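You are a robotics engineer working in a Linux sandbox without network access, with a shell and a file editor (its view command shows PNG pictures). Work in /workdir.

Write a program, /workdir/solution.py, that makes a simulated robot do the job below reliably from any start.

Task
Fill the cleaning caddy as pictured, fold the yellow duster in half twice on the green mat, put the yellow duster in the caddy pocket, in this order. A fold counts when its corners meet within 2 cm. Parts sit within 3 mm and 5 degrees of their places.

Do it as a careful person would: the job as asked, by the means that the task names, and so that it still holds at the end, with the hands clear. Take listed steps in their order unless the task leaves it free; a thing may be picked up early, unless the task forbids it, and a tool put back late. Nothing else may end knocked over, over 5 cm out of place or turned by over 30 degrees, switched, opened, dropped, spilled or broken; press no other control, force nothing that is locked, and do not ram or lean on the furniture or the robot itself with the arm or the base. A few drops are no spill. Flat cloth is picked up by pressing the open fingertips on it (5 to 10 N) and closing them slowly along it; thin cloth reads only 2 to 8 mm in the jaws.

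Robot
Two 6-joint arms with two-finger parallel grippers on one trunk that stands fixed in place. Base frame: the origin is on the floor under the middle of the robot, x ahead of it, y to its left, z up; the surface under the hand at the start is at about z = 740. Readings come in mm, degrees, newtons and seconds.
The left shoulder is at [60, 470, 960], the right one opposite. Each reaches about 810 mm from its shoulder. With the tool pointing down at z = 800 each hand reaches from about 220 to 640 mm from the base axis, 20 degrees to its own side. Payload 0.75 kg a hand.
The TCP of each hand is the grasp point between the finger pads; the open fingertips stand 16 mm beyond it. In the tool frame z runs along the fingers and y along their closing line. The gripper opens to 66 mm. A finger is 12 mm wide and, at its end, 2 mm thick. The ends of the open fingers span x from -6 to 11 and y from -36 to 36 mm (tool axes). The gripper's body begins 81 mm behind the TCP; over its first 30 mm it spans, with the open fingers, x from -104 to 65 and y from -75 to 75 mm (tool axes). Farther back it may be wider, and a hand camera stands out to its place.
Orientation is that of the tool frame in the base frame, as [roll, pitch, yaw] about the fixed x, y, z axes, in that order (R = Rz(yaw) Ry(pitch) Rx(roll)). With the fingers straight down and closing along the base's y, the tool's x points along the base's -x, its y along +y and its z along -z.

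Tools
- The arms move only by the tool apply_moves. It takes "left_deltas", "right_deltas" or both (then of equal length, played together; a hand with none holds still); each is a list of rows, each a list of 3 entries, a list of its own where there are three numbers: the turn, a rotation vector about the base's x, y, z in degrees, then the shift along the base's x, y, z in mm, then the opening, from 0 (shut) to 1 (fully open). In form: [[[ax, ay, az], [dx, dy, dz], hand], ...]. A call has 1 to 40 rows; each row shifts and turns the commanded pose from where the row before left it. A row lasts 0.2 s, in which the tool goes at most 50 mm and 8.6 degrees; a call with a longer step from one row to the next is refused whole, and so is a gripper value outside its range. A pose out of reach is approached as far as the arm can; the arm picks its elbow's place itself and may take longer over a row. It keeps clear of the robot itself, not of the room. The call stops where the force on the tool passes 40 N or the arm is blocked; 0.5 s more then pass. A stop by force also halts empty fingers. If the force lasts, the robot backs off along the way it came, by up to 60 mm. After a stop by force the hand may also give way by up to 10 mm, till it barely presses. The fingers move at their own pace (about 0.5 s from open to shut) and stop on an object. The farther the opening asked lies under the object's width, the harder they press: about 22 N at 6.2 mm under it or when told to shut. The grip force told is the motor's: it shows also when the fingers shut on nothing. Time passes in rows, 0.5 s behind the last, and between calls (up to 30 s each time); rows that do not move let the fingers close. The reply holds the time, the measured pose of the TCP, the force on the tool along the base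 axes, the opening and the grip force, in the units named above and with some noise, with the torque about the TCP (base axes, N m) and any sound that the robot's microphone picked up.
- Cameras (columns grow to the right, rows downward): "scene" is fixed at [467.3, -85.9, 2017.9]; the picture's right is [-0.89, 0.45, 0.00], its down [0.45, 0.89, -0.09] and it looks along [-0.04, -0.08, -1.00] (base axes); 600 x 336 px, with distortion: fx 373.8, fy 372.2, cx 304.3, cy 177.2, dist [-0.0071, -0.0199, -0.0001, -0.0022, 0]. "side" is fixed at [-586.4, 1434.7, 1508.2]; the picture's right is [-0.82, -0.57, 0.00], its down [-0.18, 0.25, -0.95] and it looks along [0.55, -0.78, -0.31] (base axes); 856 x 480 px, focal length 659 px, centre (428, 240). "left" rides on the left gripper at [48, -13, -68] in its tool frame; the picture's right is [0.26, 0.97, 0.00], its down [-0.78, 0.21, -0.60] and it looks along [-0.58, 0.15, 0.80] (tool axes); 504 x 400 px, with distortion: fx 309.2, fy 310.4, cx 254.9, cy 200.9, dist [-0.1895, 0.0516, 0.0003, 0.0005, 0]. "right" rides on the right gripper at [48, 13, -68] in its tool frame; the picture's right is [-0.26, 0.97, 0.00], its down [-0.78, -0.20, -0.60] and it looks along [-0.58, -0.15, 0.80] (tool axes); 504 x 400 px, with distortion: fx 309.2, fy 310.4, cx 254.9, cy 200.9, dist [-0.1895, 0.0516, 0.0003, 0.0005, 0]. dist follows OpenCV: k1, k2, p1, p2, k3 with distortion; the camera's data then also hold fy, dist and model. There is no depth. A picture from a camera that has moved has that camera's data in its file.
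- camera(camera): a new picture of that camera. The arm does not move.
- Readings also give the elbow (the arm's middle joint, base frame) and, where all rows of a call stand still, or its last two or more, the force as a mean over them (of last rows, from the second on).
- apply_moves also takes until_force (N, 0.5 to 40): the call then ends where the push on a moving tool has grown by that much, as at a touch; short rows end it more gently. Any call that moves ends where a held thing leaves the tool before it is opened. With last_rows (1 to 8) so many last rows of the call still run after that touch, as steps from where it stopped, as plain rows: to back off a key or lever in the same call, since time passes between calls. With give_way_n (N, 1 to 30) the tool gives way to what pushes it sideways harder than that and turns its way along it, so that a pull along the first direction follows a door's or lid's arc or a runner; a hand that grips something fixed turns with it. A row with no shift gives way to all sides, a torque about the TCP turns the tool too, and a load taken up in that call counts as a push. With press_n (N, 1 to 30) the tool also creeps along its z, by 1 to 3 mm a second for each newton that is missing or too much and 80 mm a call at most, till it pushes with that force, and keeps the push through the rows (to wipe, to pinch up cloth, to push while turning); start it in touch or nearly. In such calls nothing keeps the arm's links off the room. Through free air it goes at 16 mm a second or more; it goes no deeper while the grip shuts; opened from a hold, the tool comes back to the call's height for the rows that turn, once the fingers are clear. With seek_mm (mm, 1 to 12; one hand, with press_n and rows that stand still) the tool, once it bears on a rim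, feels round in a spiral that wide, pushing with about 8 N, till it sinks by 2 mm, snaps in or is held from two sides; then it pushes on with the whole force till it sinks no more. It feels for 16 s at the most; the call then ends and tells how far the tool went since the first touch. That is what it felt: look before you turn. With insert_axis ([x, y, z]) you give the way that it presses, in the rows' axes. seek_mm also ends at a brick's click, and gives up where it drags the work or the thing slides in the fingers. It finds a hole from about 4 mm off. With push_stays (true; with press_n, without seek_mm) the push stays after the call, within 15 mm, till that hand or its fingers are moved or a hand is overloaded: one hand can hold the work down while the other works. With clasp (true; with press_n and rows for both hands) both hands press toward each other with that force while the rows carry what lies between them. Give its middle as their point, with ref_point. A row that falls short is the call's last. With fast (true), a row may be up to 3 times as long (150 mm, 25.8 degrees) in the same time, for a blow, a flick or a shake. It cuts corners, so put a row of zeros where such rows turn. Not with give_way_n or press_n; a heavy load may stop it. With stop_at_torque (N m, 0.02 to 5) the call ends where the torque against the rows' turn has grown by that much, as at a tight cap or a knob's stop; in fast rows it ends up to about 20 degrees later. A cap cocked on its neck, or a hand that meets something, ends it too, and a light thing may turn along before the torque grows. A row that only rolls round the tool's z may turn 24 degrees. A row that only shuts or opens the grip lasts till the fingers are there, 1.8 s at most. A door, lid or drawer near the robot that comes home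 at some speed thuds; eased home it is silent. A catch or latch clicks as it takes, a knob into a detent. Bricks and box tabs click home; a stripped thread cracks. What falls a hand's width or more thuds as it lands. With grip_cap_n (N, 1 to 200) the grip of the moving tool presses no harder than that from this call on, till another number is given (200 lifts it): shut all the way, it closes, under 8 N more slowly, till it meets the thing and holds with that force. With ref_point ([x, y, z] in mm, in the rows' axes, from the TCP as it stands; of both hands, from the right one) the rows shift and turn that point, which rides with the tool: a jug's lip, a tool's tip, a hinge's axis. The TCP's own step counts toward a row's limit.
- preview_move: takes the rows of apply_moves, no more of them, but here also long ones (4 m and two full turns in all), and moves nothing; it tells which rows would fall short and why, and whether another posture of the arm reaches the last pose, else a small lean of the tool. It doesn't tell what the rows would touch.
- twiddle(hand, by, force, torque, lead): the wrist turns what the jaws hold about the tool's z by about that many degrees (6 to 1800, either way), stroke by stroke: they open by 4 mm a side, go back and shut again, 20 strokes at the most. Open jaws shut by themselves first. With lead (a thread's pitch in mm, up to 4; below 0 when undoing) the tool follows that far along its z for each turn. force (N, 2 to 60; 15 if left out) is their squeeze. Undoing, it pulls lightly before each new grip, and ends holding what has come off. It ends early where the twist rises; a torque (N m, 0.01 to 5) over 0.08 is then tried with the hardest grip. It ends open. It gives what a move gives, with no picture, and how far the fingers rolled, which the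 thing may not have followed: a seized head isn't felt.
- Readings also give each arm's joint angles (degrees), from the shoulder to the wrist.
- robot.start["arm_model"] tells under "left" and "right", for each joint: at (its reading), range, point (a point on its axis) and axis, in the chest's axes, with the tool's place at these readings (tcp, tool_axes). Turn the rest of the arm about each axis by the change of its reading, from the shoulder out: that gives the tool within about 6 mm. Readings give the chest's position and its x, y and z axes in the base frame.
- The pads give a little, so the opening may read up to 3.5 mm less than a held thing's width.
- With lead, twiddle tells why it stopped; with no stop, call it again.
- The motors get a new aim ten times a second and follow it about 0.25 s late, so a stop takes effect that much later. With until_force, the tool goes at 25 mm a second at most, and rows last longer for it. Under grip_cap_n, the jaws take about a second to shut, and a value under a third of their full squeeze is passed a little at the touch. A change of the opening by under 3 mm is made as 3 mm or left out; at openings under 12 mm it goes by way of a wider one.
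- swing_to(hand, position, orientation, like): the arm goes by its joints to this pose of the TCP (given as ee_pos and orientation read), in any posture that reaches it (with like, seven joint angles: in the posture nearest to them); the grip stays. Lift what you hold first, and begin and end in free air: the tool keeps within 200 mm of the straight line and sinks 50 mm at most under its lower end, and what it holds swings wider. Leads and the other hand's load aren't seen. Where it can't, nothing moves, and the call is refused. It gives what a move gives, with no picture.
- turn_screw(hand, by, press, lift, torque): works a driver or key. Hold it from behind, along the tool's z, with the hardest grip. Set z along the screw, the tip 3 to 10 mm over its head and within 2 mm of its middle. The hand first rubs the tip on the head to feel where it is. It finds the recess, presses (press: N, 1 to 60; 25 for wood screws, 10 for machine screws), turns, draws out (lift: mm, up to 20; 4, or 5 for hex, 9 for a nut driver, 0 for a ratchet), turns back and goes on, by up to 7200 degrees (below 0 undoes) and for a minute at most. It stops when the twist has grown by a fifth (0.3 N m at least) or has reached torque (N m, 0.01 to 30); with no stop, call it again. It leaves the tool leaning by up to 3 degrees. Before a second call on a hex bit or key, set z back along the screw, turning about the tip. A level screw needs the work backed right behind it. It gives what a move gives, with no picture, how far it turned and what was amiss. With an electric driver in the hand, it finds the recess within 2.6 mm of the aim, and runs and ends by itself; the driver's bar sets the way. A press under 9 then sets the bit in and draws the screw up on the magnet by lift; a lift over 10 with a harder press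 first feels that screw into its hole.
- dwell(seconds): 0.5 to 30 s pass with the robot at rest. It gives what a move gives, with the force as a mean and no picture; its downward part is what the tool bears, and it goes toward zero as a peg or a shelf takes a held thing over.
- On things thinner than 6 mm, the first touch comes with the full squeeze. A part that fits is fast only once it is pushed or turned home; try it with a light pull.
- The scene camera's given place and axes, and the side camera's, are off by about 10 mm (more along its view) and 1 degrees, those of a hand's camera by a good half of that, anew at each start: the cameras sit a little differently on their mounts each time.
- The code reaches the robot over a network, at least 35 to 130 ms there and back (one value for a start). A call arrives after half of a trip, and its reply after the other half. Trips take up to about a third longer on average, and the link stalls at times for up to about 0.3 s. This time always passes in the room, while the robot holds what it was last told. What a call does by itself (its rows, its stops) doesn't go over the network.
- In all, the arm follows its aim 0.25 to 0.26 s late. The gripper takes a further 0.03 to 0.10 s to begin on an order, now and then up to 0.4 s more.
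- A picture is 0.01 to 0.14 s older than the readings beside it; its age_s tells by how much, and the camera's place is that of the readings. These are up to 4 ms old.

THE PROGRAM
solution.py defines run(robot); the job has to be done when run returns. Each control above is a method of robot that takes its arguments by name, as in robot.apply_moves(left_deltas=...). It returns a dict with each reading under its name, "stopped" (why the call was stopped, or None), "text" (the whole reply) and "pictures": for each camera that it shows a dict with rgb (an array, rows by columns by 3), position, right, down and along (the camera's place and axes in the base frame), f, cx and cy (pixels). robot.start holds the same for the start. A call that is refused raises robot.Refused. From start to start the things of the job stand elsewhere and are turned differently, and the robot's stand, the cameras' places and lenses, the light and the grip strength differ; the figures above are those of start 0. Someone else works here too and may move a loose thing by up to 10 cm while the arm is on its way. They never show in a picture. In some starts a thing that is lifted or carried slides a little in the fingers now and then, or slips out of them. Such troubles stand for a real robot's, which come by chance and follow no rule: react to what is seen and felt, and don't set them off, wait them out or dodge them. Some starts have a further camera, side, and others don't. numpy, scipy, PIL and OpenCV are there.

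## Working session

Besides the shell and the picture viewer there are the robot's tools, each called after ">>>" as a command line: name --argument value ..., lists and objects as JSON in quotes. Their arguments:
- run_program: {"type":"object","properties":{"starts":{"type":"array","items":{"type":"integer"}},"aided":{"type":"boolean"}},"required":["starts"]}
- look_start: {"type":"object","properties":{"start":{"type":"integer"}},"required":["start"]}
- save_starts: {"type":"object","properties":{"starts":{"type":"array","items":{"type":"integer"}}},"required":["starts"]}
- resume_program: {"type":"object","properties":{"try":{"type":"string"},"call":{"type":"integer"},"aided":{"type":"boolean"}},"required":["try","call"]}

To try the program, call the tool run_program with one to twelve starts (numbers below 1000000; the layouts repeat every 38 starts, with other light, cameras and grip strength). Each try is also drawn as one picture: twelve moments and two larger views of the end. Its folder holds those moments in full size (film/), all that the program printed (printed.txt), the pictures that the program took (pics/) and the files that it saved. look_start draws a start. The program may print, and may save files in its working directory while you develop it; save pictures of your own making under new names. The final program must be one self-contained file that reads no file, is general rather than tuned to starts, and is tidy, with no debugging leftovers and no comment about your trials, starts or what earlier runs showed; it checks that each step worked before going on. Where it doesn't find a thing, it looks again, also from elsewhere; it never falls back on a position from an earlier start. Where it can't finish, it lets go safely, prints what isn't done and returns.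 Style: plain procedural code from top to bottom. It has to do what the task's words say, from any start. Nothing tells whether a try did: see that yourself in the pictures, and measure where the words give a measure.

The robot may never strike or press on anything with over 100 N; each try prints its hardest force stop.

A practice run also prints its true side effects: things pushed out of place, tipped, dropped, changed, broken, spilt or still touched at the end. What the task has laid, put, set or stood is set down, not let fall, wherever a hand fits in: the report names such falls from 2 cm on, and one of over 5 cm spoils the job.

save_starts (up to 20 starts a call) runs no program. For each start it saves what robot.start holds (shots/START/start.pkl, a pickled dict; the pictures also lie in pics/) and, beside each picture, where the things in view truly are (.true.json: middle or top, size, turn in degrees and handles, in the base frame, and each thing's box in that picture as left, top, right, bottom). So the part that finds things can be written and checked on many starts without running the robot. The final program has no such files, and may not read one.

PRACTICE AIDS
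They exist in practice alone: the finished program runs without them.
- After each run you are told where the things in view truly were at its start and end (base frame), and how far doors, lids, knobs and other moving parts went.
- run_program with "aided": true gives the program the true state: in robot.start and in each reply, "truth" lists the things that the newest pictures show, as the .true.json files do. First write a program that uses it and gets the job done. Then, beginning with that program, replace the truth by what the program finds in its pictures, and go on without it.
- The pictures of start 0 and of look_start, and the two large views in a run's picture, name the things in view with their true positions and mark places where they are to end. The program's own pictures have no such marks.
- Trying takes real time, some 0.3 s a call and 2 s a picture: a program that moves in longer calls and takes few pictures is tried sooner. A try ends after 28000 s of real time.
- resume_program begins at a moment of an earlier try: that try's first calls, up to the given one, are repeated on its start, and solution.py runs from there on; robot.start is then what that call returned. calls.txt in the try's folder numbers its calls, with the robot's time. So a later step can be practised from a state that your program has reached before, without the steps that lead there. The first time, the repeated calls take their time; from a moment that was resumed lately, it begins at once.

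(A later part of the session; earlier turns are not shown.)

```bash
cd /workdir && cat src/p7_find.py src/p6_plan.py
```

```text
# ---------------------------------------------------------------- looking for things

def middle_of(name, where):
    return where[0] + where[1][:, 2] * height_of(PARTS[name]) / 2


def is_standing(where):
    return where[1][2, 2] > .7


def other_parts(bot, name):
    return [s for other, where in bot['parts'].items() if other != name for s in part_solids(other, *where)]


def travel(bot, hand, goal, solids, gap=None, rest=0):
    """Take a hand to a pose by a free way, set its opening on the way, and let it rest for some rows."""
    path = route(bot, hand, *goal, solids)
    follow(bot, {hand: path + path[-1:] * rest}, None if gap is None else {hand: [min(gap / FULL_OPENING, 1)]})


def make_way(bot, hand, solids):
    """Park the other hand, unless it is parked."""
    other = HANDS[hand == 'left']
    if norm(pose(bot, other)[0] - parking_pose(other)[0]) > 50:
        park(bot, [other], solids)


def inspect(bot, hand, target, R, distance, solids, blockers=()):
    """A picture of a target, with the tool turned about like R, from a pose that is safe and has it in sight."""
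    options = sorted((abs(lean) / 15 + abs(swing) / 25 + 6 * (farther - 1), lean, swing, farther)
                     for lean in range(-48, 49, 12) for swing in range(-60, 61, 20) for farther in (1, 1.2, 1.45, 1.8))
    best = (-np.inf, None)
    for _, lean, swing, farther in options:
        p, turned = viewpoint(hand, target, distance * farther, rot_z(swing) @ R @ rot_y(lean))
        eye = p + turned @ CAMERA_AT[hand]
        if joint_room(hand, p, turned) > 3 and unit(eye - target)[2] > .55:
            sight = np.linspace(target - 15 * UP, eye, 20)[2:]
            free = clearance(hand, p, turned, FULL_OPENING, solids)
            merit = min(free, distance_to(blockers, sight).min() + 5) if free > 10 else -np.inf
            best = max(best, (merit, (p, turned)), key=lambda option: option[0])
            if merit > 20:
                break
    if best[1] is None:
        raise Trouble('there is no place to look from')
    make_way(bot, hand, solids)
    travel(bot, hand, best[1], solids, gap=FULL_OPENING, rest=2)
    return look(bot, hand)


def facing(hand, target, tilt=0., roll=0.):
    return tool_frame(heading(target - SHOULDER[hand]), tilt, roll)


def on_ground(bot, points):
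    """These points at the height of what lies under them: the table, the mat, the duster or the caddy."""
    known = bot['ground'][0]
    distance, nearest = cKDTree(known[:, :2]).query(points[:, :2])
    z = np.where(distance < 15, known[nearest, 2], TABLE)
    local = ((points - bot['caddy'][0]) @ bot['caddy'][1])[:, :2]
    z[np.all(np.abs(local) < CADDY_HALF, 1)] = TABLE + CADDY_HEIGHT
    z[np.all(np.abs(local - POCKET[:2]) < POCKET_HALF, 1)] = TABLE + CADDY_HEIGHT + POCKET[2]
    return np.c_[points[:, :2], z]


def pin_down(bot, name, views, where):
    """How well pictures bear out a part at rest near a rough pose, from 0 to 1, and its exact pose."""
    p, R = where
    p = at_height(p, on_ground(bot, middle_of(name, where)[None])[0, 2] + lift_of(name, R))
    spread = [8, 8, .5, .7, .7, 10 * ('size' in PARTS[name])] if is_standing(where) else [8, 8, 1.5, 2, 2, 10]
    p, R, in_sight, share = fit_part(name, views, p, R, other_parts(bot, name), spread)
    score = part_score(name, views, p[None], R)[0]
    say('   pin', name, p, 'n %d share %.2f score %.2f' % (in_sight, share, score), truth_off(bot, name, middle_of(name, (p, R))))  # DEV
    return share * (in_sight > 20 and score > .15), (p, R)


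def seek_part(bot, name, views, low, high, turns):
    """Search pictures for a part in an area, and note its pose if it is there."""
    score, p, R = search_part(name, views, on_ground(bot, ground(low, high, 5., 0).reshape(-1, 3)), turns)
    share, where = pin_down(bot, name, views, (p, R)) if score > .15 else (0, None)
    if share > .55:
        bot['parts'][name] = where
    return share > .55


def survey(bot):
    """Look over the left part of the table, from more and more places, until all parts are found."""
    solids, views = unexplored(bot), []
    low, high = bot['mat'][:2] + [-260, -200], bot['mat'][:2] + [400, 660]
    for spots in (((-110, 400), (-110, 230), (30, 270), (190, 300), (170, 420), (20, 420)),
                  ((240, 280), (50, 150), (-100, 60), (50, 530))):
        for spot in spots:
            target = at_height(bot['mat'][:2] + spot, TABLE + 40)
            views.append(inspect(bot, 'left', target, facing('left', target), 330, solids))
        for name in PARTS:
            if name not in bot['parts']:
                seek_part(bot, name, views, low, high, standing_turns(name))
        if len(bot['parts']) == len(PARTS):
            return


def find_again(bot, name):
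    """Look for a part, standing or lying, all over the table, beginning where it was last."""
    last = bot['last seen'].get(name, bot['mat'] + [0, 300, 0])
    spots = ground((330, -720), (700, 560), 140., TABLE + 20).reshape(-1, 3)
    spots = [at_height(last, TABLE + 20)] + sorted(spots, key=lambda spot: norm((spot - last)[:2]))
    solids = obstacles(bot) + unexplored(bot)
    for spot in spots:
        hand = HANDS[int(spot[1] < -40)]
        try:
            views = [inspect(bot, hand, spot, facing(hand, spot, 0, roll), 300, solids) for roll in (-40, 40)]
        except Trouble:
            continue
        for turns in (standing_turns(name) + lying_turns(name), standing_turns(name)):
            if seek_part(bot, name, views, spot[:2] - 150, spot[:2] + 150, turns):
                return
    raise Trouble(f'the {name} cannot be found')


def note_caddy(bot, caddy):
    bot['caddy'] = caddy
    bot['parts'].update({name: seat(caddy, name) for name in bot['filled']})


def find_caddy(bot):
    """Find the caddy in the scene camera's picture, and with an empty right hand take a closer look."""
    park(bot, HANDS, unexplored(bot))
    scene = look(bot, 'scene')
    score, caddy = search_caddy(scene, bot['filled'])
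    if score < .3:
        raise Trouble('the caddy cannot be found')
    caddy = fit_caddy([scene], caddy, bot['filled'], reaches=(3, 2))[:2]
    say('caddy score %.2f' % score, caddy[0], truth_off(bot, 'cleaning caddy', caddy[0]))  # DEV
    if not bot['right']['holds']:
        target = caddy[0] + caddy[1] @ [0, 95, 0]
        views = [inspect(bot, 'right', target, facing('right', target, 10, roll), 250, unexplored(bot)) for roll in (-50, 50)]
        blockers = [s for name in bot['filled'] for s in part_solids(name, *seat(caddy, name))]
        *caddy, in_sight, share = fit_caddy(views, caddy, bot['filled'], blockers)
        say('caddy', caddy[0], in_sight, share, truth_off(bot, 'cleaning caddy', caddy[0]))  # DEV
    note_caddy(bot, tuple(caddy))


def check_caddy(bot, view):
    """Update the caddy's pose from the right hand's picture; false if that shows the caddy to be elsewhere."""
    name, best = bot['right']['holds'], (0, None)
    blockers = other_parts(bot, name) + (part_solids(name, *compose(pose(bot, 'right'), bot['right']['held'])) if name else [])
    for reaches in ((6, 4, 3, 2), (16, 11, 7, 4, 3, 2)):
        p, R, in_sight, share = fit_caddy([view], bot['caddy'], bot['filled'], blockers, (3, 3, .7, .1, .1, .7), reaches)
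        say('   caddy', p - bot['caddy'][0], 'n %d share %.2f' % (in_sight, share))  # DEV
        if in_sight < 25:
            return True
        best = max(best, (share, (p, R)), key=lambda fit: fit[0])
        if share > .8:
            break
    if best[0] > .55:
        note_caddy(bot, best[1])
    return best[0] > .55


def get_bearings(bot):
    """Calibrate the arms and the cameras, and find the mat, the leaflet, the caddy and the parts."""
    bot.update({'leaflet': behind_mat(np.array([400., 0, 0])), 'parts': {}, 'filled': [], 'last seen': {}})
    park(bot, HANDS, unexplored(bot))
    TAG[0] = 'scene'  # DEV
    scene = look(bot, 'scene')
    bot['mat'] = find_mat([scene])
    bot['leaflet'], views = behind_mat(bot['mat']), []
    TAG[0] = 'mat'  # DEV
    for hand in HANDS:
        target = at_height(bot['mat'], MAT_TOP) + [-30, -SENSE[hand] * 50, 0]
        for p, R in most_varied(hand, viewpoints(hand, target, (300, 460), unexplored(bot), .75), 10):
            views.append(look_from(bot, hand, p, R, unexplored(bot)))
        park(bot, [hand], unexplored(bot))
    balance_colours(bot, views + [scene])
    misfit = calibrate(bot, views, bot['mat'])
    align_scene_camera(bot, scene)
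    find_ground(bot, scene)
    bot['leaflet'] = fit_leaflet(views + [scene], fit_leaflet([scene], behind_mat(bot['mat'])))
    say('cal %.2f' % np.median(misfit), bot['mat'], 'leaflet', bot['leaflet'][0])  # DEV
    TAG[0] = 'caddy'  # DEV
    find_caddy(bot)
    TAG[0] = 'survey'  # DEV
    survey(bot)


# ---------------------------------------------------------------- choosing how to hold a part

PAD = np.array([2.5, 0., 0.])
ROOM_TO_GRIP, ROOM_TO_LET_GO, MIN_STRAIN = 18., 8., .6
CLOTH_TOP, CLOTH_COST = MAT_TOP + 2, 1.5


def obstacles(bot, but=None):
    parts = [s for name, where in bot['parts'].items() if name != but for s in part_solids(name, *where)]
    return furniture(bot) + caddy_solids(bot['caddy']) + parts


@cache
def grips_on(name):
    """Ways to hold a part: the tool's pose in the part's frame, the width between the pads, and a cost.

    A box is best held near the end that faces the hand's camera. Taken askew, it turns as the pads close.
    """
    part, found = PARTS[name], []
    length, width = part['size'][:2] if 'size' in part else (0, part['width'])
    best = min(0, 25 - length / 2)
    sides = [(0, width, offset, abs(offset - best) / 12) for offset in {best, 0, min(0, 14 - length / 2), -best}]
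    sides += [(0, width, min(0, 14 - length / 2) - 8, 3.5)]
    if 'size' in part:
        sides += [(skew, width, best, abs(skew) / 4) for skew in (-35, -20, 20, 35)]
        sides += [(90, length, 0, 1)] * (length < FULL_OPENING - 10)
    for towards, width, offset, extra in sides:
        for tilt in (-30, -15, 0, 10, 20, 30, 40, 46, 51, 55, 59, 64, 90):
            for height in part['hold']:
                R = tool_frame(towards, tilt)
                p = np.array([offset, 0, height]) - R @ PAD
                if distance_to(part_solids(name, np.zeros(3), np.eye(3)), p + BODY['right'] @ R.T).min() > 7:
                    found.append({'at': (p, R), 'width': width, 'cost': extra + (tilt / 35) ** 2 + (tilt < 0) + height / 80,
                                  'gap': min(width + ROOM_TO_GRIP + abs(wrap(towards, 90)) / 2, FULL_OPENING)})
    return sorted(found, key=lambda grip: grip['cost'])


def spins_of(name):
    """The turns about its own axis that leave a part as it is."""
    return [(np.zeros(3), rot_z(angle)) for angle in range(0, 360, 180 if 'size' in PARTS[name] else 15)]


def strain(hand, p, R):
    """A cost for the posture at a pose and just above it; infinite where the arm can't take them."""
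    room = min(joint_room(hand, p, R), joint_room(hand, p + 30 * UP, R) + 2)
    if room < 2:
        return np.inf
    q = inverse(hand, p, R)
    return 8 / room + (q[3] / 70) ** 2 + (q[5] / 170) ** 2


def crowding(hand, p, R, gap, solids):
    """A cost for how near the hand passes to things on its way straight down to a pose."""
    points = np.concatenate([finger_points(gap), BODY[hand]]) @ R.T
    near = [s for s in solids if distance_to([s], p) < 280]
    free = distance_to(near, np.array([raised(hand, p, R, p[2] + rise)[0] + points for rise in (0, 25, 55)])).min()
    return np.inf if free < 1.5 else 8 / min(free, 20) - .4


def best_reach(hand, name, where, at, gap, solids):
    """The lowest cost of holding a part at a pose, with the tool at a pose in its frame; and the tool's pose for that."""
    poses = [compose(compose(where, spin), at) for spin in spins_of(name)]
    best = (np.inf, None)
    for cost, i in sorted((strain(hand, *candidate), i) for i, candidate in enumerate(poses)):
        if cost >= best[0]:
            break
        cost += crowding(hand, *poses[i], gap, solids)
        if cost < best[0]:
            best = (cost, poses[i])
    return best


def plan_carry(bot, hand, name, start, ends, known):
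    """The cheapest way for a hand to carry a part to one of these (cost, pose) ends: cost, grip, tool's pose, end.

    The costs of letting go at the ends are kept in a dict, for other calls with the same hand and ends.
    """
    solids, best = obstacles(bot, name), (np.inf, None, None, None)
    for i, grip in enumerate(grips_on(name)):
        if grip['cost'] + ends[0][0] + MIN_STRAIN >= best[0]:
            break
        cost, tool = best_reach(hand, name, start, grip['at'], grip['gap'], solids)
        for j, (extra, end) in enumerate(ends):
            so_far = grip['cost'] + cost + extra
            if so_far < best[0] and (i, j) not in known:
                known[i, j] = best_reach(hand, name, end, grip['at'], grip['width'] + ROOM_TO_LET_GO, solids)[0]
            if so_far < best[0] and so_far + known[i, j] < best[0]:
                best = (so_far + known[i, j], grip, tool, end)
    return best


def find_ground(bot, view):
    """Points between the arms, each with its height and the radius of the even surface around it."""
    grid = ground(bot['mat'][:2] - [215, 400], bot['mat'][:2] + [180, 400], 4., MAT_TOP)
    rgb, radius = sample(view['rgb'], project(view, grid)), np.zeros(grid.shape[:2])
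    on_mat = np.max(np.abs((grid - at_height(bot['mat'], 0)) @ rot_z(bot['mat'][2]))[..., :2] - MAT_HALF, -1) < 0
    cloth = cv2.morphologyEx(np.uint8(is_duster(rgb)), cv2.MORPH_CLOSE, np.ones((7, 7))) > 0
    for z, even in ((TABLE, ~on_mat & ~cloth), (MAT_TOP, on_mat & ~cloth), (CLOTH_TOP, cloth)):
        grid[even, 2] = z
        radius += 4 * cv2.distanceTransform(np.pad(np.uint8(even), 1), cv2.DIST_L2, 5)[1:-1, 1:-1]
    bot['ground'] = grid[::3, ::3].reshape(-1, 3), radius[::3, ::3].ravel()


def meeting_places(bot, name, lying):
    """Free poses for a part within both arms' reach, each with the cost of taking it on from there to its hole."""
    part, (points, radius) = PARTS[name], bot['ground']
    size = height_of(part) / 2 if lying else max(part['foot'])
    free = distance_to(obstacles(bot, name)[1:], points + 20 * UP) - size
    far = np.max([norm((points - SHOULDER[hand])[:, :2]) for hand in HANDS], 0)
    rank = np.where((radius > size + 7) & (free > 35), np.maximum(far, 570) - np.minimum(free, 90), np.inf)
    rank += CLOTH_COST * 50 * (points[:, 2] > MAT_TOP)
    ends, known = [], {}
    while len(ends) < 8 and np.isfinite(rank.min()):
        p = points[rank.argmin()]
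        rank[norm(points - p) < 45] = np.inf
        for angle in (0, 45, 90, 135) if 'size' in part or lying else [0]:
            R = rot_z(angle + 150) @ rot_y(90) @ rot_z(90) if lying else rot_z(angle)
            where = (p + UP * lift_of(name, R) - R[:, 2] * [1, 1, 0] * height_of(part) / 2, R)
            cost = plan_carry(bot, 'right', name, where, [(0, seat(bot['caddy'], name))], known)[0]
            ends.append((min(cost, 30) + CLOTH_COST * (p[2] > MAT_TOP), where))
    return sorted(ends, key=lambda end: end[0])
```

```bash
cd /workdir && cat src/p8_handle.py
```

```text
# ---------------------------------------------------------------- handling the parts

# Stages on the way into a hole: the share of the lean that is left and the low edge's offset, both along
# the foot's x and y, and that edge's height over the rim.
ROUND_ENTRY = [((0, 1), (0, -3), 6), ((0, 1), (0, -3), -7), ((0, 1), (0, 1.5), -9), ((0, .4), (0, .5), -11), ((0, 0), (0, 0), -13)]
BOX_ENTRY = [((1, 1), (-4.5, -4), 6), ((1, 1), (-4.5, -4), -7), ((1, 1), (-3, 1), -8.5), ((1, .4), (-1, .5), -10),
             ((1, 0), (2, 0), -11), ((.3, 0), (2, 0), -12), ((0, 0), (0, 0), -13)]


def above(bot, hand, tool, gap):
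    """The nearest pose over this one at which the hand and its load are well clear of everything."""
    for rise in range(30, 200, 15):
        higher = raised(hand, *tool, tool[0][2] + rise)
        if clearance(hand, *higher, gap, obstacles(bot), bot[hand]['load']) > 22:
            break
    return higher


def withdraw(bot, hand):
    """Lift a hand, gently and straight up at first."""
    here = pose(bot, hand)
    first, last = raised(hand, *here, here[0][2] + 24), above(bot, hand, here, bot[hand]['gap'])
    follow(bot, {hand: line(hand, here, first, 6) + line(hand, first, last, 16) + [inverse(hand, *last)] * 2})


def note_hold(bot, hand, name, held):
    """Note a part's pose in the hand; its load includes room for the part to slide down."""
    points = held[0] + part_points(name) @ held[1].T
    bot[hand].update(holds=name, held=held, load=np.concatenate([points, points - 12 * pose(bot, hand)[1][2]]))


def note_release(bot, hand):
    bot['last seen'][bot[hand]['holds']] = pose(bot, hand)[0]
    bot[hand].update(holds=None, load=())


def is_gripping(arm):
    return arm['gap'] > max(arm['width'] - 22, 4) and arm['squeeze'] > 2


def in_tool_frame(view):
    return {**view, 'p': view['mount'][0], 'R': view['mount'][1], 'open': np.ones_like(view['rgb'][..., 0])}


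def marks_on(name, view, held):
    """A gripped part's exact pose in the hand, and the points on its edges that a picture shows, with their directions.

    A soft part is flattened between the pads.
    """
    part, view = PARTS[name], in_tool_frame(view)
    scale = np.array([1, (view['gap'] + 2) / part['width'] if 'soft' in part else 1, 1])
    points, along = part_edges(part, (view['p'] - held[0]) @ held[1] / scale)
    points, along = held[0] + points * scale @ held[1].T, unit(along * scale) @ held[1].T
    shown = ~meets_fingers(view['p'], points - view['p'], view['gap'], 0)
    points, along = points[shown], along[shown]
    change = fit_pose([view], lambda eye: (points, along), np.zeros(3), np.eye(3), np.array([.6, 1.2, .5, .6, .3, .6]), (8, 5, 3))[:2]
    points, along, held = change[0] + points @ change[1].T, along @ change[1].T, compose(change, held)
    pixels, _, good, _ = measure_edges(view, points, along, 5, ())
    points = view['p'] + unit(rays(view, pixels) @ view['R'].T) * norm(points - view['p'])[:, None]
    return held, ((points[good] - held[0]) @ held[1], along[good] @ held[1])


def mark_hold(bot, hand):
    held, bot[hand]['marks'] = marks_on(bot[hand]['holds'], look(bot, hand), bot[hand]['held'])
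    say('   marks', len(bot[hand]['marks'][0]), held[0] - bot[hand]['held'][0], turn_of(held[1] @ bot[hand]['held'][1].T))  # DEV
    note_hold(bot, hand, bot[hand]['holds'], held)


def fit_hold(marks, views, held, sunk=0.):
    """How well pictures bear out a part in the hand, from 0 to 1, and its pose there.

    It can slide between the pads and swing about them. So much of its foot is hidden.
    """
    centre, shown, best = invert(held)[0], marks[0][:, 2] > sunk - 3, (0, held)
    edges, views = (marks[0][shown] - centre, marks[1][shown]), [in_tool_frame(view) for view in views]
    guesses = [(0, 0, 4), (0, 0, 9), (0, 0, 16)] + [(slide, swing, 12) for swing in (0, -5, 5, -11, 11, -20, 20, -32, 32)
                                                    for slide in (0, -4, 4, -8, -13, -20)][1:]
    for count, (slide, swing, reach) in enumerate(guesses):
        R = rot_y(swing) @ held[1]
        reaches = [reach] + [r for r in (11, 7, 4, 3, 2) if r < reach]
        p, R, _, share = fit_pose(views, lambda eye: edges, R[:, 2] * slide, R, np.array([3, .3, 3, .3, 4, .3]), reaches)
        foot = p - R @ centre
        best = max(best, (share - min(.006 * norm(foot - held[0]), .08), (foot, R)), key=lambda fit: fit[0])
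        if best[0] > (.85 if count < 8 else .75):
            break
    return best


def check_hold(bot, hand, views, sunk=0.):
    """Update how the part sits in the hand: from all these pictures if they agree, else from the last."""
    arm = bot[hand]
    if not is_gripping(arm):
        raise Trouble(f'the {arm["holds"]} is not in the hand')
    share, held = fit_hold(arm['marks'], views[-1:], arm['held'], sunk)
    if len(views) > 1:
        joint = fit_hold(arm['marks'], views, arm['held'], sunk)
        share, held = joint if joint[0] > share - .08 else (share, held)
    say('   held', arm['holds'], 'gap %.1f' % arm['gap'], held[0] - arm['held'][0], turn_of(held[1] @ arm['held'][1].T), 'share %.2f' % share)  # DEV
    if share > .45:
        note_hold(bot, hand, arm['holds'], held)


def centred(name, held):
    """A part's pose once the pads have pushed it into the middle and squared it up with themselves."""
    p, R = held
    axis = unit(R[:, 2] * [1, 0, 1])
    across = np.array([0., 1., 0.])
    square = np.c_[np.cross(across, axis), across, axis]
    turns = [square @ rot_z(angle) for angle in (0, 90, 180, 270)]
    R_new = max(turns, key=lambda t: np.trace(t.T @ R)) if 'size' in PARTS[name] else square
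    height = -p @ R[:, 2]
    return (p + R[:, 2] * height) * [1, 0, 1] - axis * height, R_new


def look_closely(bot, hand, name, R):
    """Bring a part's pose up to date from a near picture; it may have been moved a little, or be gone."""
    old = bot['parts'][name]
    middle = middle_of(name, old)
    view = inspect(bot, hand, middle, R, 175, obstacles(bot), other_parts(bot, name))
    share, bot['parts'][name] = pin_down(bot, name, [view], old)
    if share < .7 and not seek_part(bot, name, [view], middle[:2] - 130, middle[:2] + 130,
                                    standing_turns(name) if is_standing(old) else lying_turns(name)) and share < .5:
        bot['last seen'][name] = middle
        del bot['parts'][name]
    if name not in bot['parts'] or norm(middle_of(name, bot['parts'][name]) - middle) > 25:
        raise Trouble(f'the {name} is not where it was')


def pick_up(bot, hand, name, grip, tool):
    """Take a part with this grip, from about this pose of the tool."""
    TAG[0] = 'pick ' + name  # DEV
    look_closely(bot, hand, name, tool[1])
    tool = best_reach(hand, name, bot['parts'][name], grip['at'], grip['gap'], obstacles(bot, name))[1]
    if tool is None:
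        raise Trouble(f'the {name} has to be taken in another way')
    travel(bot, hand, above(bot, hand, tool, grip['gap']), obstacles(bot), gap=grip['gap'])
    near = raised(hand, *tool, tool[0][2] + 24)
    follow(bot, {hand: line(hand, pose(bot, hand), near, 16) + line(hand, near, tool, 6)})
    say('   first', pose(bot, hand)[0] - tool[0])  # DEV
    settle(bot, hand, *tool, 3)
    say('   grip', hand, name, 'tilt %.0f' % np.degrees(np.arccos(-tool[1][2, 2])), grip['at'][0], 'off', pose(bot, hand)[0] - tool[0])  # DEV
    bot[hand]['width'] = grip['width']
    set_grip(bot, hand, grip['width'], 3)
    set_grip(bot, hand, 0, 2)
    note_hold(bot, hand, name, centred(name, compose(invert(pose(bot, hand)), bot['parts'].pop(name))))
    if not is_gripping(bot[hand]):
        raise Trouble(f'the fingers missed the {name}')
    mark_hold(bot, hand)
    withdraw(bot, hand)


def tool_for(bot, hand, where):
    """The tool's best pose for having the held part at a pose, or None."""
    arm, end = bot[hand], (where[0] + 4 * UP, where[1])
    return best_reach(hand, arm['holds'], end, invert(arm['held']), arm['width'] + ROOM_TO_LET_GO, obstacles(bot))[1]


def aligned(bot, hand, where):
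    """The tool's pose, turned as little as can be, for having the held part at a pose."""
    M = where[1].T @ pose(bot, hand)[1] @ bot[hand]['held'][1]
    angle = np.degrees(np.arctan2(M[1, 0] - M[0, 1], M[0, 0] + M[1, 1]))
    spin = rot_z(180 * np.round(angle / 180) if 'size' in PARTS[bot[hand]['holds']] else angle)
    return compose((where[0], where[1] @ spin), invert(bot[hand]['held']))


def carry_over(bot, hand, where):
    """Carry the held part to well above a pose, and see that it still sits fit to go there; gives the picture."""
    for _ in range(3):
        tool = tool_for(bot, hand, where)
        if tool is None:
            break
        travel(bot, hand, above(bot, hand, tool, bot[hand]['gap']), obstacles(bot), rest=2)
        view = look(bot, hand)
        check_hold(bot, hand, [view])
        p, R = aligned(bot, hand, (where[0] + 4 * UP, where[1]))
        cost = strain(hand, p, R) + crowding(hand, p, R, bot[hand]['gap'] + ROOM_TO_LET_GO, obstacles(bot))
        if norm((p - tool[0])[:2]) < 12 and cost < np.inf:
            return view
    raise Trouble(f'the {bot[hand]["holds"]} cannot be put there as it is held')


def hover(bot, hand, where, height):
    """Lower the held part to some height over a pose, and take a picture there."""
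    path = line(hand, pose(bot, hand), aligned(bot, hand, (where[0] + height * UP, where[1])), 10)
    follow(bot, {hand: path + path[-1:] * 2})
    return look(bot, hand)


def let_go(bot, hand, where, room):
    arm, name = bot[hand], bot[hand]['holds']
    note_release(bot, hand)
    bot['parts'][name] = where
    arm['grip'] = (arm['gap'] - 3) / FULL_OPENING
    set_grip(bot, hand, room + (arm['width'] if 'soft' in PARTS[name] else arm['gap'] + 1), 3)
    withdraw(bot, hand)


def set_down(bot, hand, where):
    TAG[0] = 'set ' + bot[hand]['holds']  # DEV
    views = [carry_over(bot, hand, where), hover(bot, hand, where, 18)]
    check_hold(bot, hand, views)
    p, R = aligned(bot, hand, where)
    follow(bot, {hand: line(hand, pose(bot, hand), (p + 6 * UP, R), 5) + line(hand, (p + 6 * UP, R), (p - UP, R), 2)})
    say('   set', where[0], 'off', pose(bot, hand)[0] - p, bot[hand]['force'])  # DEV
    let_go(bot, hand, where, ROOM_TO_GRIP)


def way_in(bot, rim, wish):
    """Poses of the right tool that ease its part into a hole, from an upright pose at the rim.

    It comes down leaning, if it can towards a wished side, till the low edge or corner of its foot bears in the
    hole; it slides on till that meets the wall, and straightens up.
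    """
    arm, best = bot['right'], (-np.inf, None)
    part, solids = PARTS[arm['holds']], other_parts(bot, arm['holds'])
    points = arm['held'][0] + part_points(arm['holds']) @ arm['held'][1].T
    slopes = np.degrees(np.arcsin(np.minimum(np.array([6., 3.7]) / part['foot'], [.19, .28])))
    sides = list(product((-1, 1), repeat=2)) if 'size' in part else [rot_z(angle)[:2, 0] for angle in range(0, 360, 30)]
    for side, steepness in product(sides, (1, .75, .55)):
        frame, signs = (rim[1], np.array(side)) if 'size' in part else (rim[1] @ rot_z(heading(side) - 90), np.array([0, 1]))
        low, poses = np.r_[signs * part['foot'], 0], []
        for shares, ahead, up in BOX_ENTRY if 'size' in part else ROUND_ENTRY:
            pitch, roll = signs * slopes * shares * steepness
            lean = frame @ rot_y(pitch) @ turn([-roll, 0, 0])
            foot = rim[0] + frame @ (low + np.r_[signs * ahead, up]) - lean @ low
            poses.append(compose((foot, lean @ frame.T @ rim[1]), invert(arm['held'])))
        free = min(clearance('right', *tool, arm['gap'], solids, points) for tool in poses[:4])
        towards_camera = unit(frame @ low) @ poses[-1][1][:, 0]
        merit = min(free, 8) + min(joint_room('right', *poses[0]), 5) + 10 * steepness + unit(frame @ np.r_[signs, 0]) @ wish
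        merit += 2 * towards_camera if 'size' in part else -abs(towards_camera)
        best = max(best, (merit, poses), key=lambda option: option[0])
    return best[1]


def enter(bot, offset):
    """Try to get the right hand's part down into its hole, aiming off by an offset; tells whether it went in."""
    arm, home = bot['right'], seat(bot['caddy'], bot['right']['holds'])
    p, R = aligned(bot, 'right', home)
    over, *below = way_in(bot, compose((p + HOLE_DEPTH * UP + offset, R), arm['held']), -2 * offset)
    move(bot, 'right', *over, 4)
    bias = np.clip((pose(bot, 'right')[0] - over[0]) * .5, -1.5, 1.5)
    log = [pose(bot, 'right')[0] - over[0]]  # DEV
    for goal, turned in below:
        move(bot, 'right', goal - bias, turned, 2)
        log.append(np.r_[pose(bot, 'right')[0] - goal, arm['force'][2]][2:])  # DEV
        if pose(bot, 'right')[0][2] - goal[2] > 6:
            say('   STUCK', offset[:2], *log)  # DEV
            return False
    say('   IN', offset[:2], *log)  # DEV
    fingertips = np.min(finger_points(arm['gap']) @ R[2])
    move(bot, 'right', at_height((p + offset + pose(bot, 'right')[0]) / 2, max(p[2] - 2, home[0][2] + HOLE_DEPTH + 1 - fingertips)), R, 3)
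    say('   down', pose(bot, 'right')[0] - p, arm['force'])  # DEV
    check_hold(bot, 'right', [look(bot, 'right')], HOLE_DEPTH + 3)
    return is_seated(compose(pose(bot, 'right'), arm['held']), home, 7)


def is_seated(where, home, within):
    say('   seated?', where[0] - home[0], 'tilt %.1f' % np.degrees(np.arccos(min(1, where[1][:, 2] @ home[1][:, 2]))))  # DEV
    return norm(where[0] - home[0]) < within and where[1][:, 2] @ home[1][:, 2] > np.cos(np.radians(within))


def is_in_its_hole(bot, name):
    """Look at a part's hole, if need be from two more sides."""
    home, blockers = seat(bot['caddy'], name), other_parts(bot, name) + caddy_solids(bot['caddy'])
    target = middle_of(name, home) + 15 * UP
    for roll in (None, -50, 50):
        view = look(bot, 'right') if roll is None else inspect(
            bot, 'right', target, facing('right', target, 0, roll), 190, obstacles(bot), other_parts(bot, name))
        p, R, in_sight, share = fit_part(name, [view], *home, blockers, [2, 2, 2, 1, 1, 1], (10, 7, 4, 2))
        say('   check', name, 'n %d share %.2f' % (in_sight, share))  # DEV
        if in_sight > 20 and share > .55 and is_seated((p, R), home, 6):
            return True
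    return False


def insert(bot):
    """Put the right hand's part into its hole, with new pictures for each try."""
    name = bot['right']['holds']
    TAG[0] = 'insert ' + name  # DEV
    for attempt in range(8):
        views = [carry_over(bot, 'right', seat(bot['caddy'], name))]
        if not check_caddy(bot, views[0]) and attempt % 3 == 0 or attempt == 4:
            find_caddy(bot)
            continue
        views.append(hover(bot, 'right', seat(bot['caddy'], name), HOLE_DEPTH + 13))
        check_hold(bot, 'right', views)
        check_caddy(bot, views[1])
        if enter(bot, rot_z(137 * attempt)[:, 0] * 1.2 * (attempt > 0)):
            let_go(bot, 'right', seat(bot['caddy'], name), ROOM_TO_LET_GO)
            say('   END', name, truth_of(name))  # DEV
            if not is_in_its_hole(bot, name):
                del bot['parts'][name]
                raise Trouble(f'the {name} is not in its hole')
            bot['filled'].append(name)
            return
        withdraw(bot, 'right')
    raise Trouble(f'the {name} does not go into its hole')


def advance(bot, name):
    """Take a part to its hole, or if the right hand can't do that well, to a place from which it can."""
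    if name not in bot['parts']:
        find_again(bot, name)
    start = bot['parts'][name]
    cost, grip, tool, _ = plan_carry(bot, 'right', name, start, [(0, seat(bot['caddy'], name))], {})
    hand, end = 'right', None
    for lying in (False, True):
        if cost > (1e3 if lying else 5):
            ends = meeting_places(bot, name, lying)
            for carrier in HANDS:
                plan = plan_carry(bot, carrier, name, start, ends, {})
                if plan[0] + 1 < cost:
                    hand, (cost, grip, tool, end) = carrier, plan
    if grip is None:
        raise Trouble(f'there is no way to take the {name}')
    pick_up(bot, hand, name, grip, tool)
    if end is None:
        insert(bot)
    else:
        set_down(bot, hand, end)


def put_aside(bot, hand):
    """Set a part down on a free place: upright if its hold allows, else lying."""
    for lying in (False, True):
        for _, where in meeting_places(bot, bot[hand]['holds'], lying):
            if tool_for(bot, hand, where):
                make_way(bot, hand, obstacles(bot))
                return set_down(bot, hand, where)
    raise Trouble(f'there is no place for the {bot[hand]["holds"]}')


def empty_hands(bot):
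    """After a mishap: lift the hands clear, and set down what they still hold."""
    for hand in HANDS:
        if bot[hand]['holds'] and not is_gripping(bot[hand]):
            note_release(bot, hand)
        if not bot[hand]['holds']:
            set_grip(bot, hand, max(bot[hand]['gap'], bot[hand]['width']) + ROOM_TO_LET_GO)
        if clearance(hand, *pose(bot, hand), bot[hand]['gap'], obstacles(bot) + unexplored(bot), bot[hand]['load']) < 10:
            withdraw(bot, hand)
        if bot[hand]['holds']:
            put_aside(bot, hand)


def stow(bot, name):
    """Get a part into its hole, whatever mishaps there are on the way; tells whether that worked."""
    say('==', name)  # DEV
    mishap = False
    for _ in range(12):
        try:
            if mishap:
                empty_hands(bot)
            advance(bot, name)
            mishap = False
        except Trouble as trouble:
            print(f'{trouble}; trying again')
            say('TROUBLE', trouble)  # DEV
            mishap = True
        if name in bot['filled']:
            return True
    return False
```

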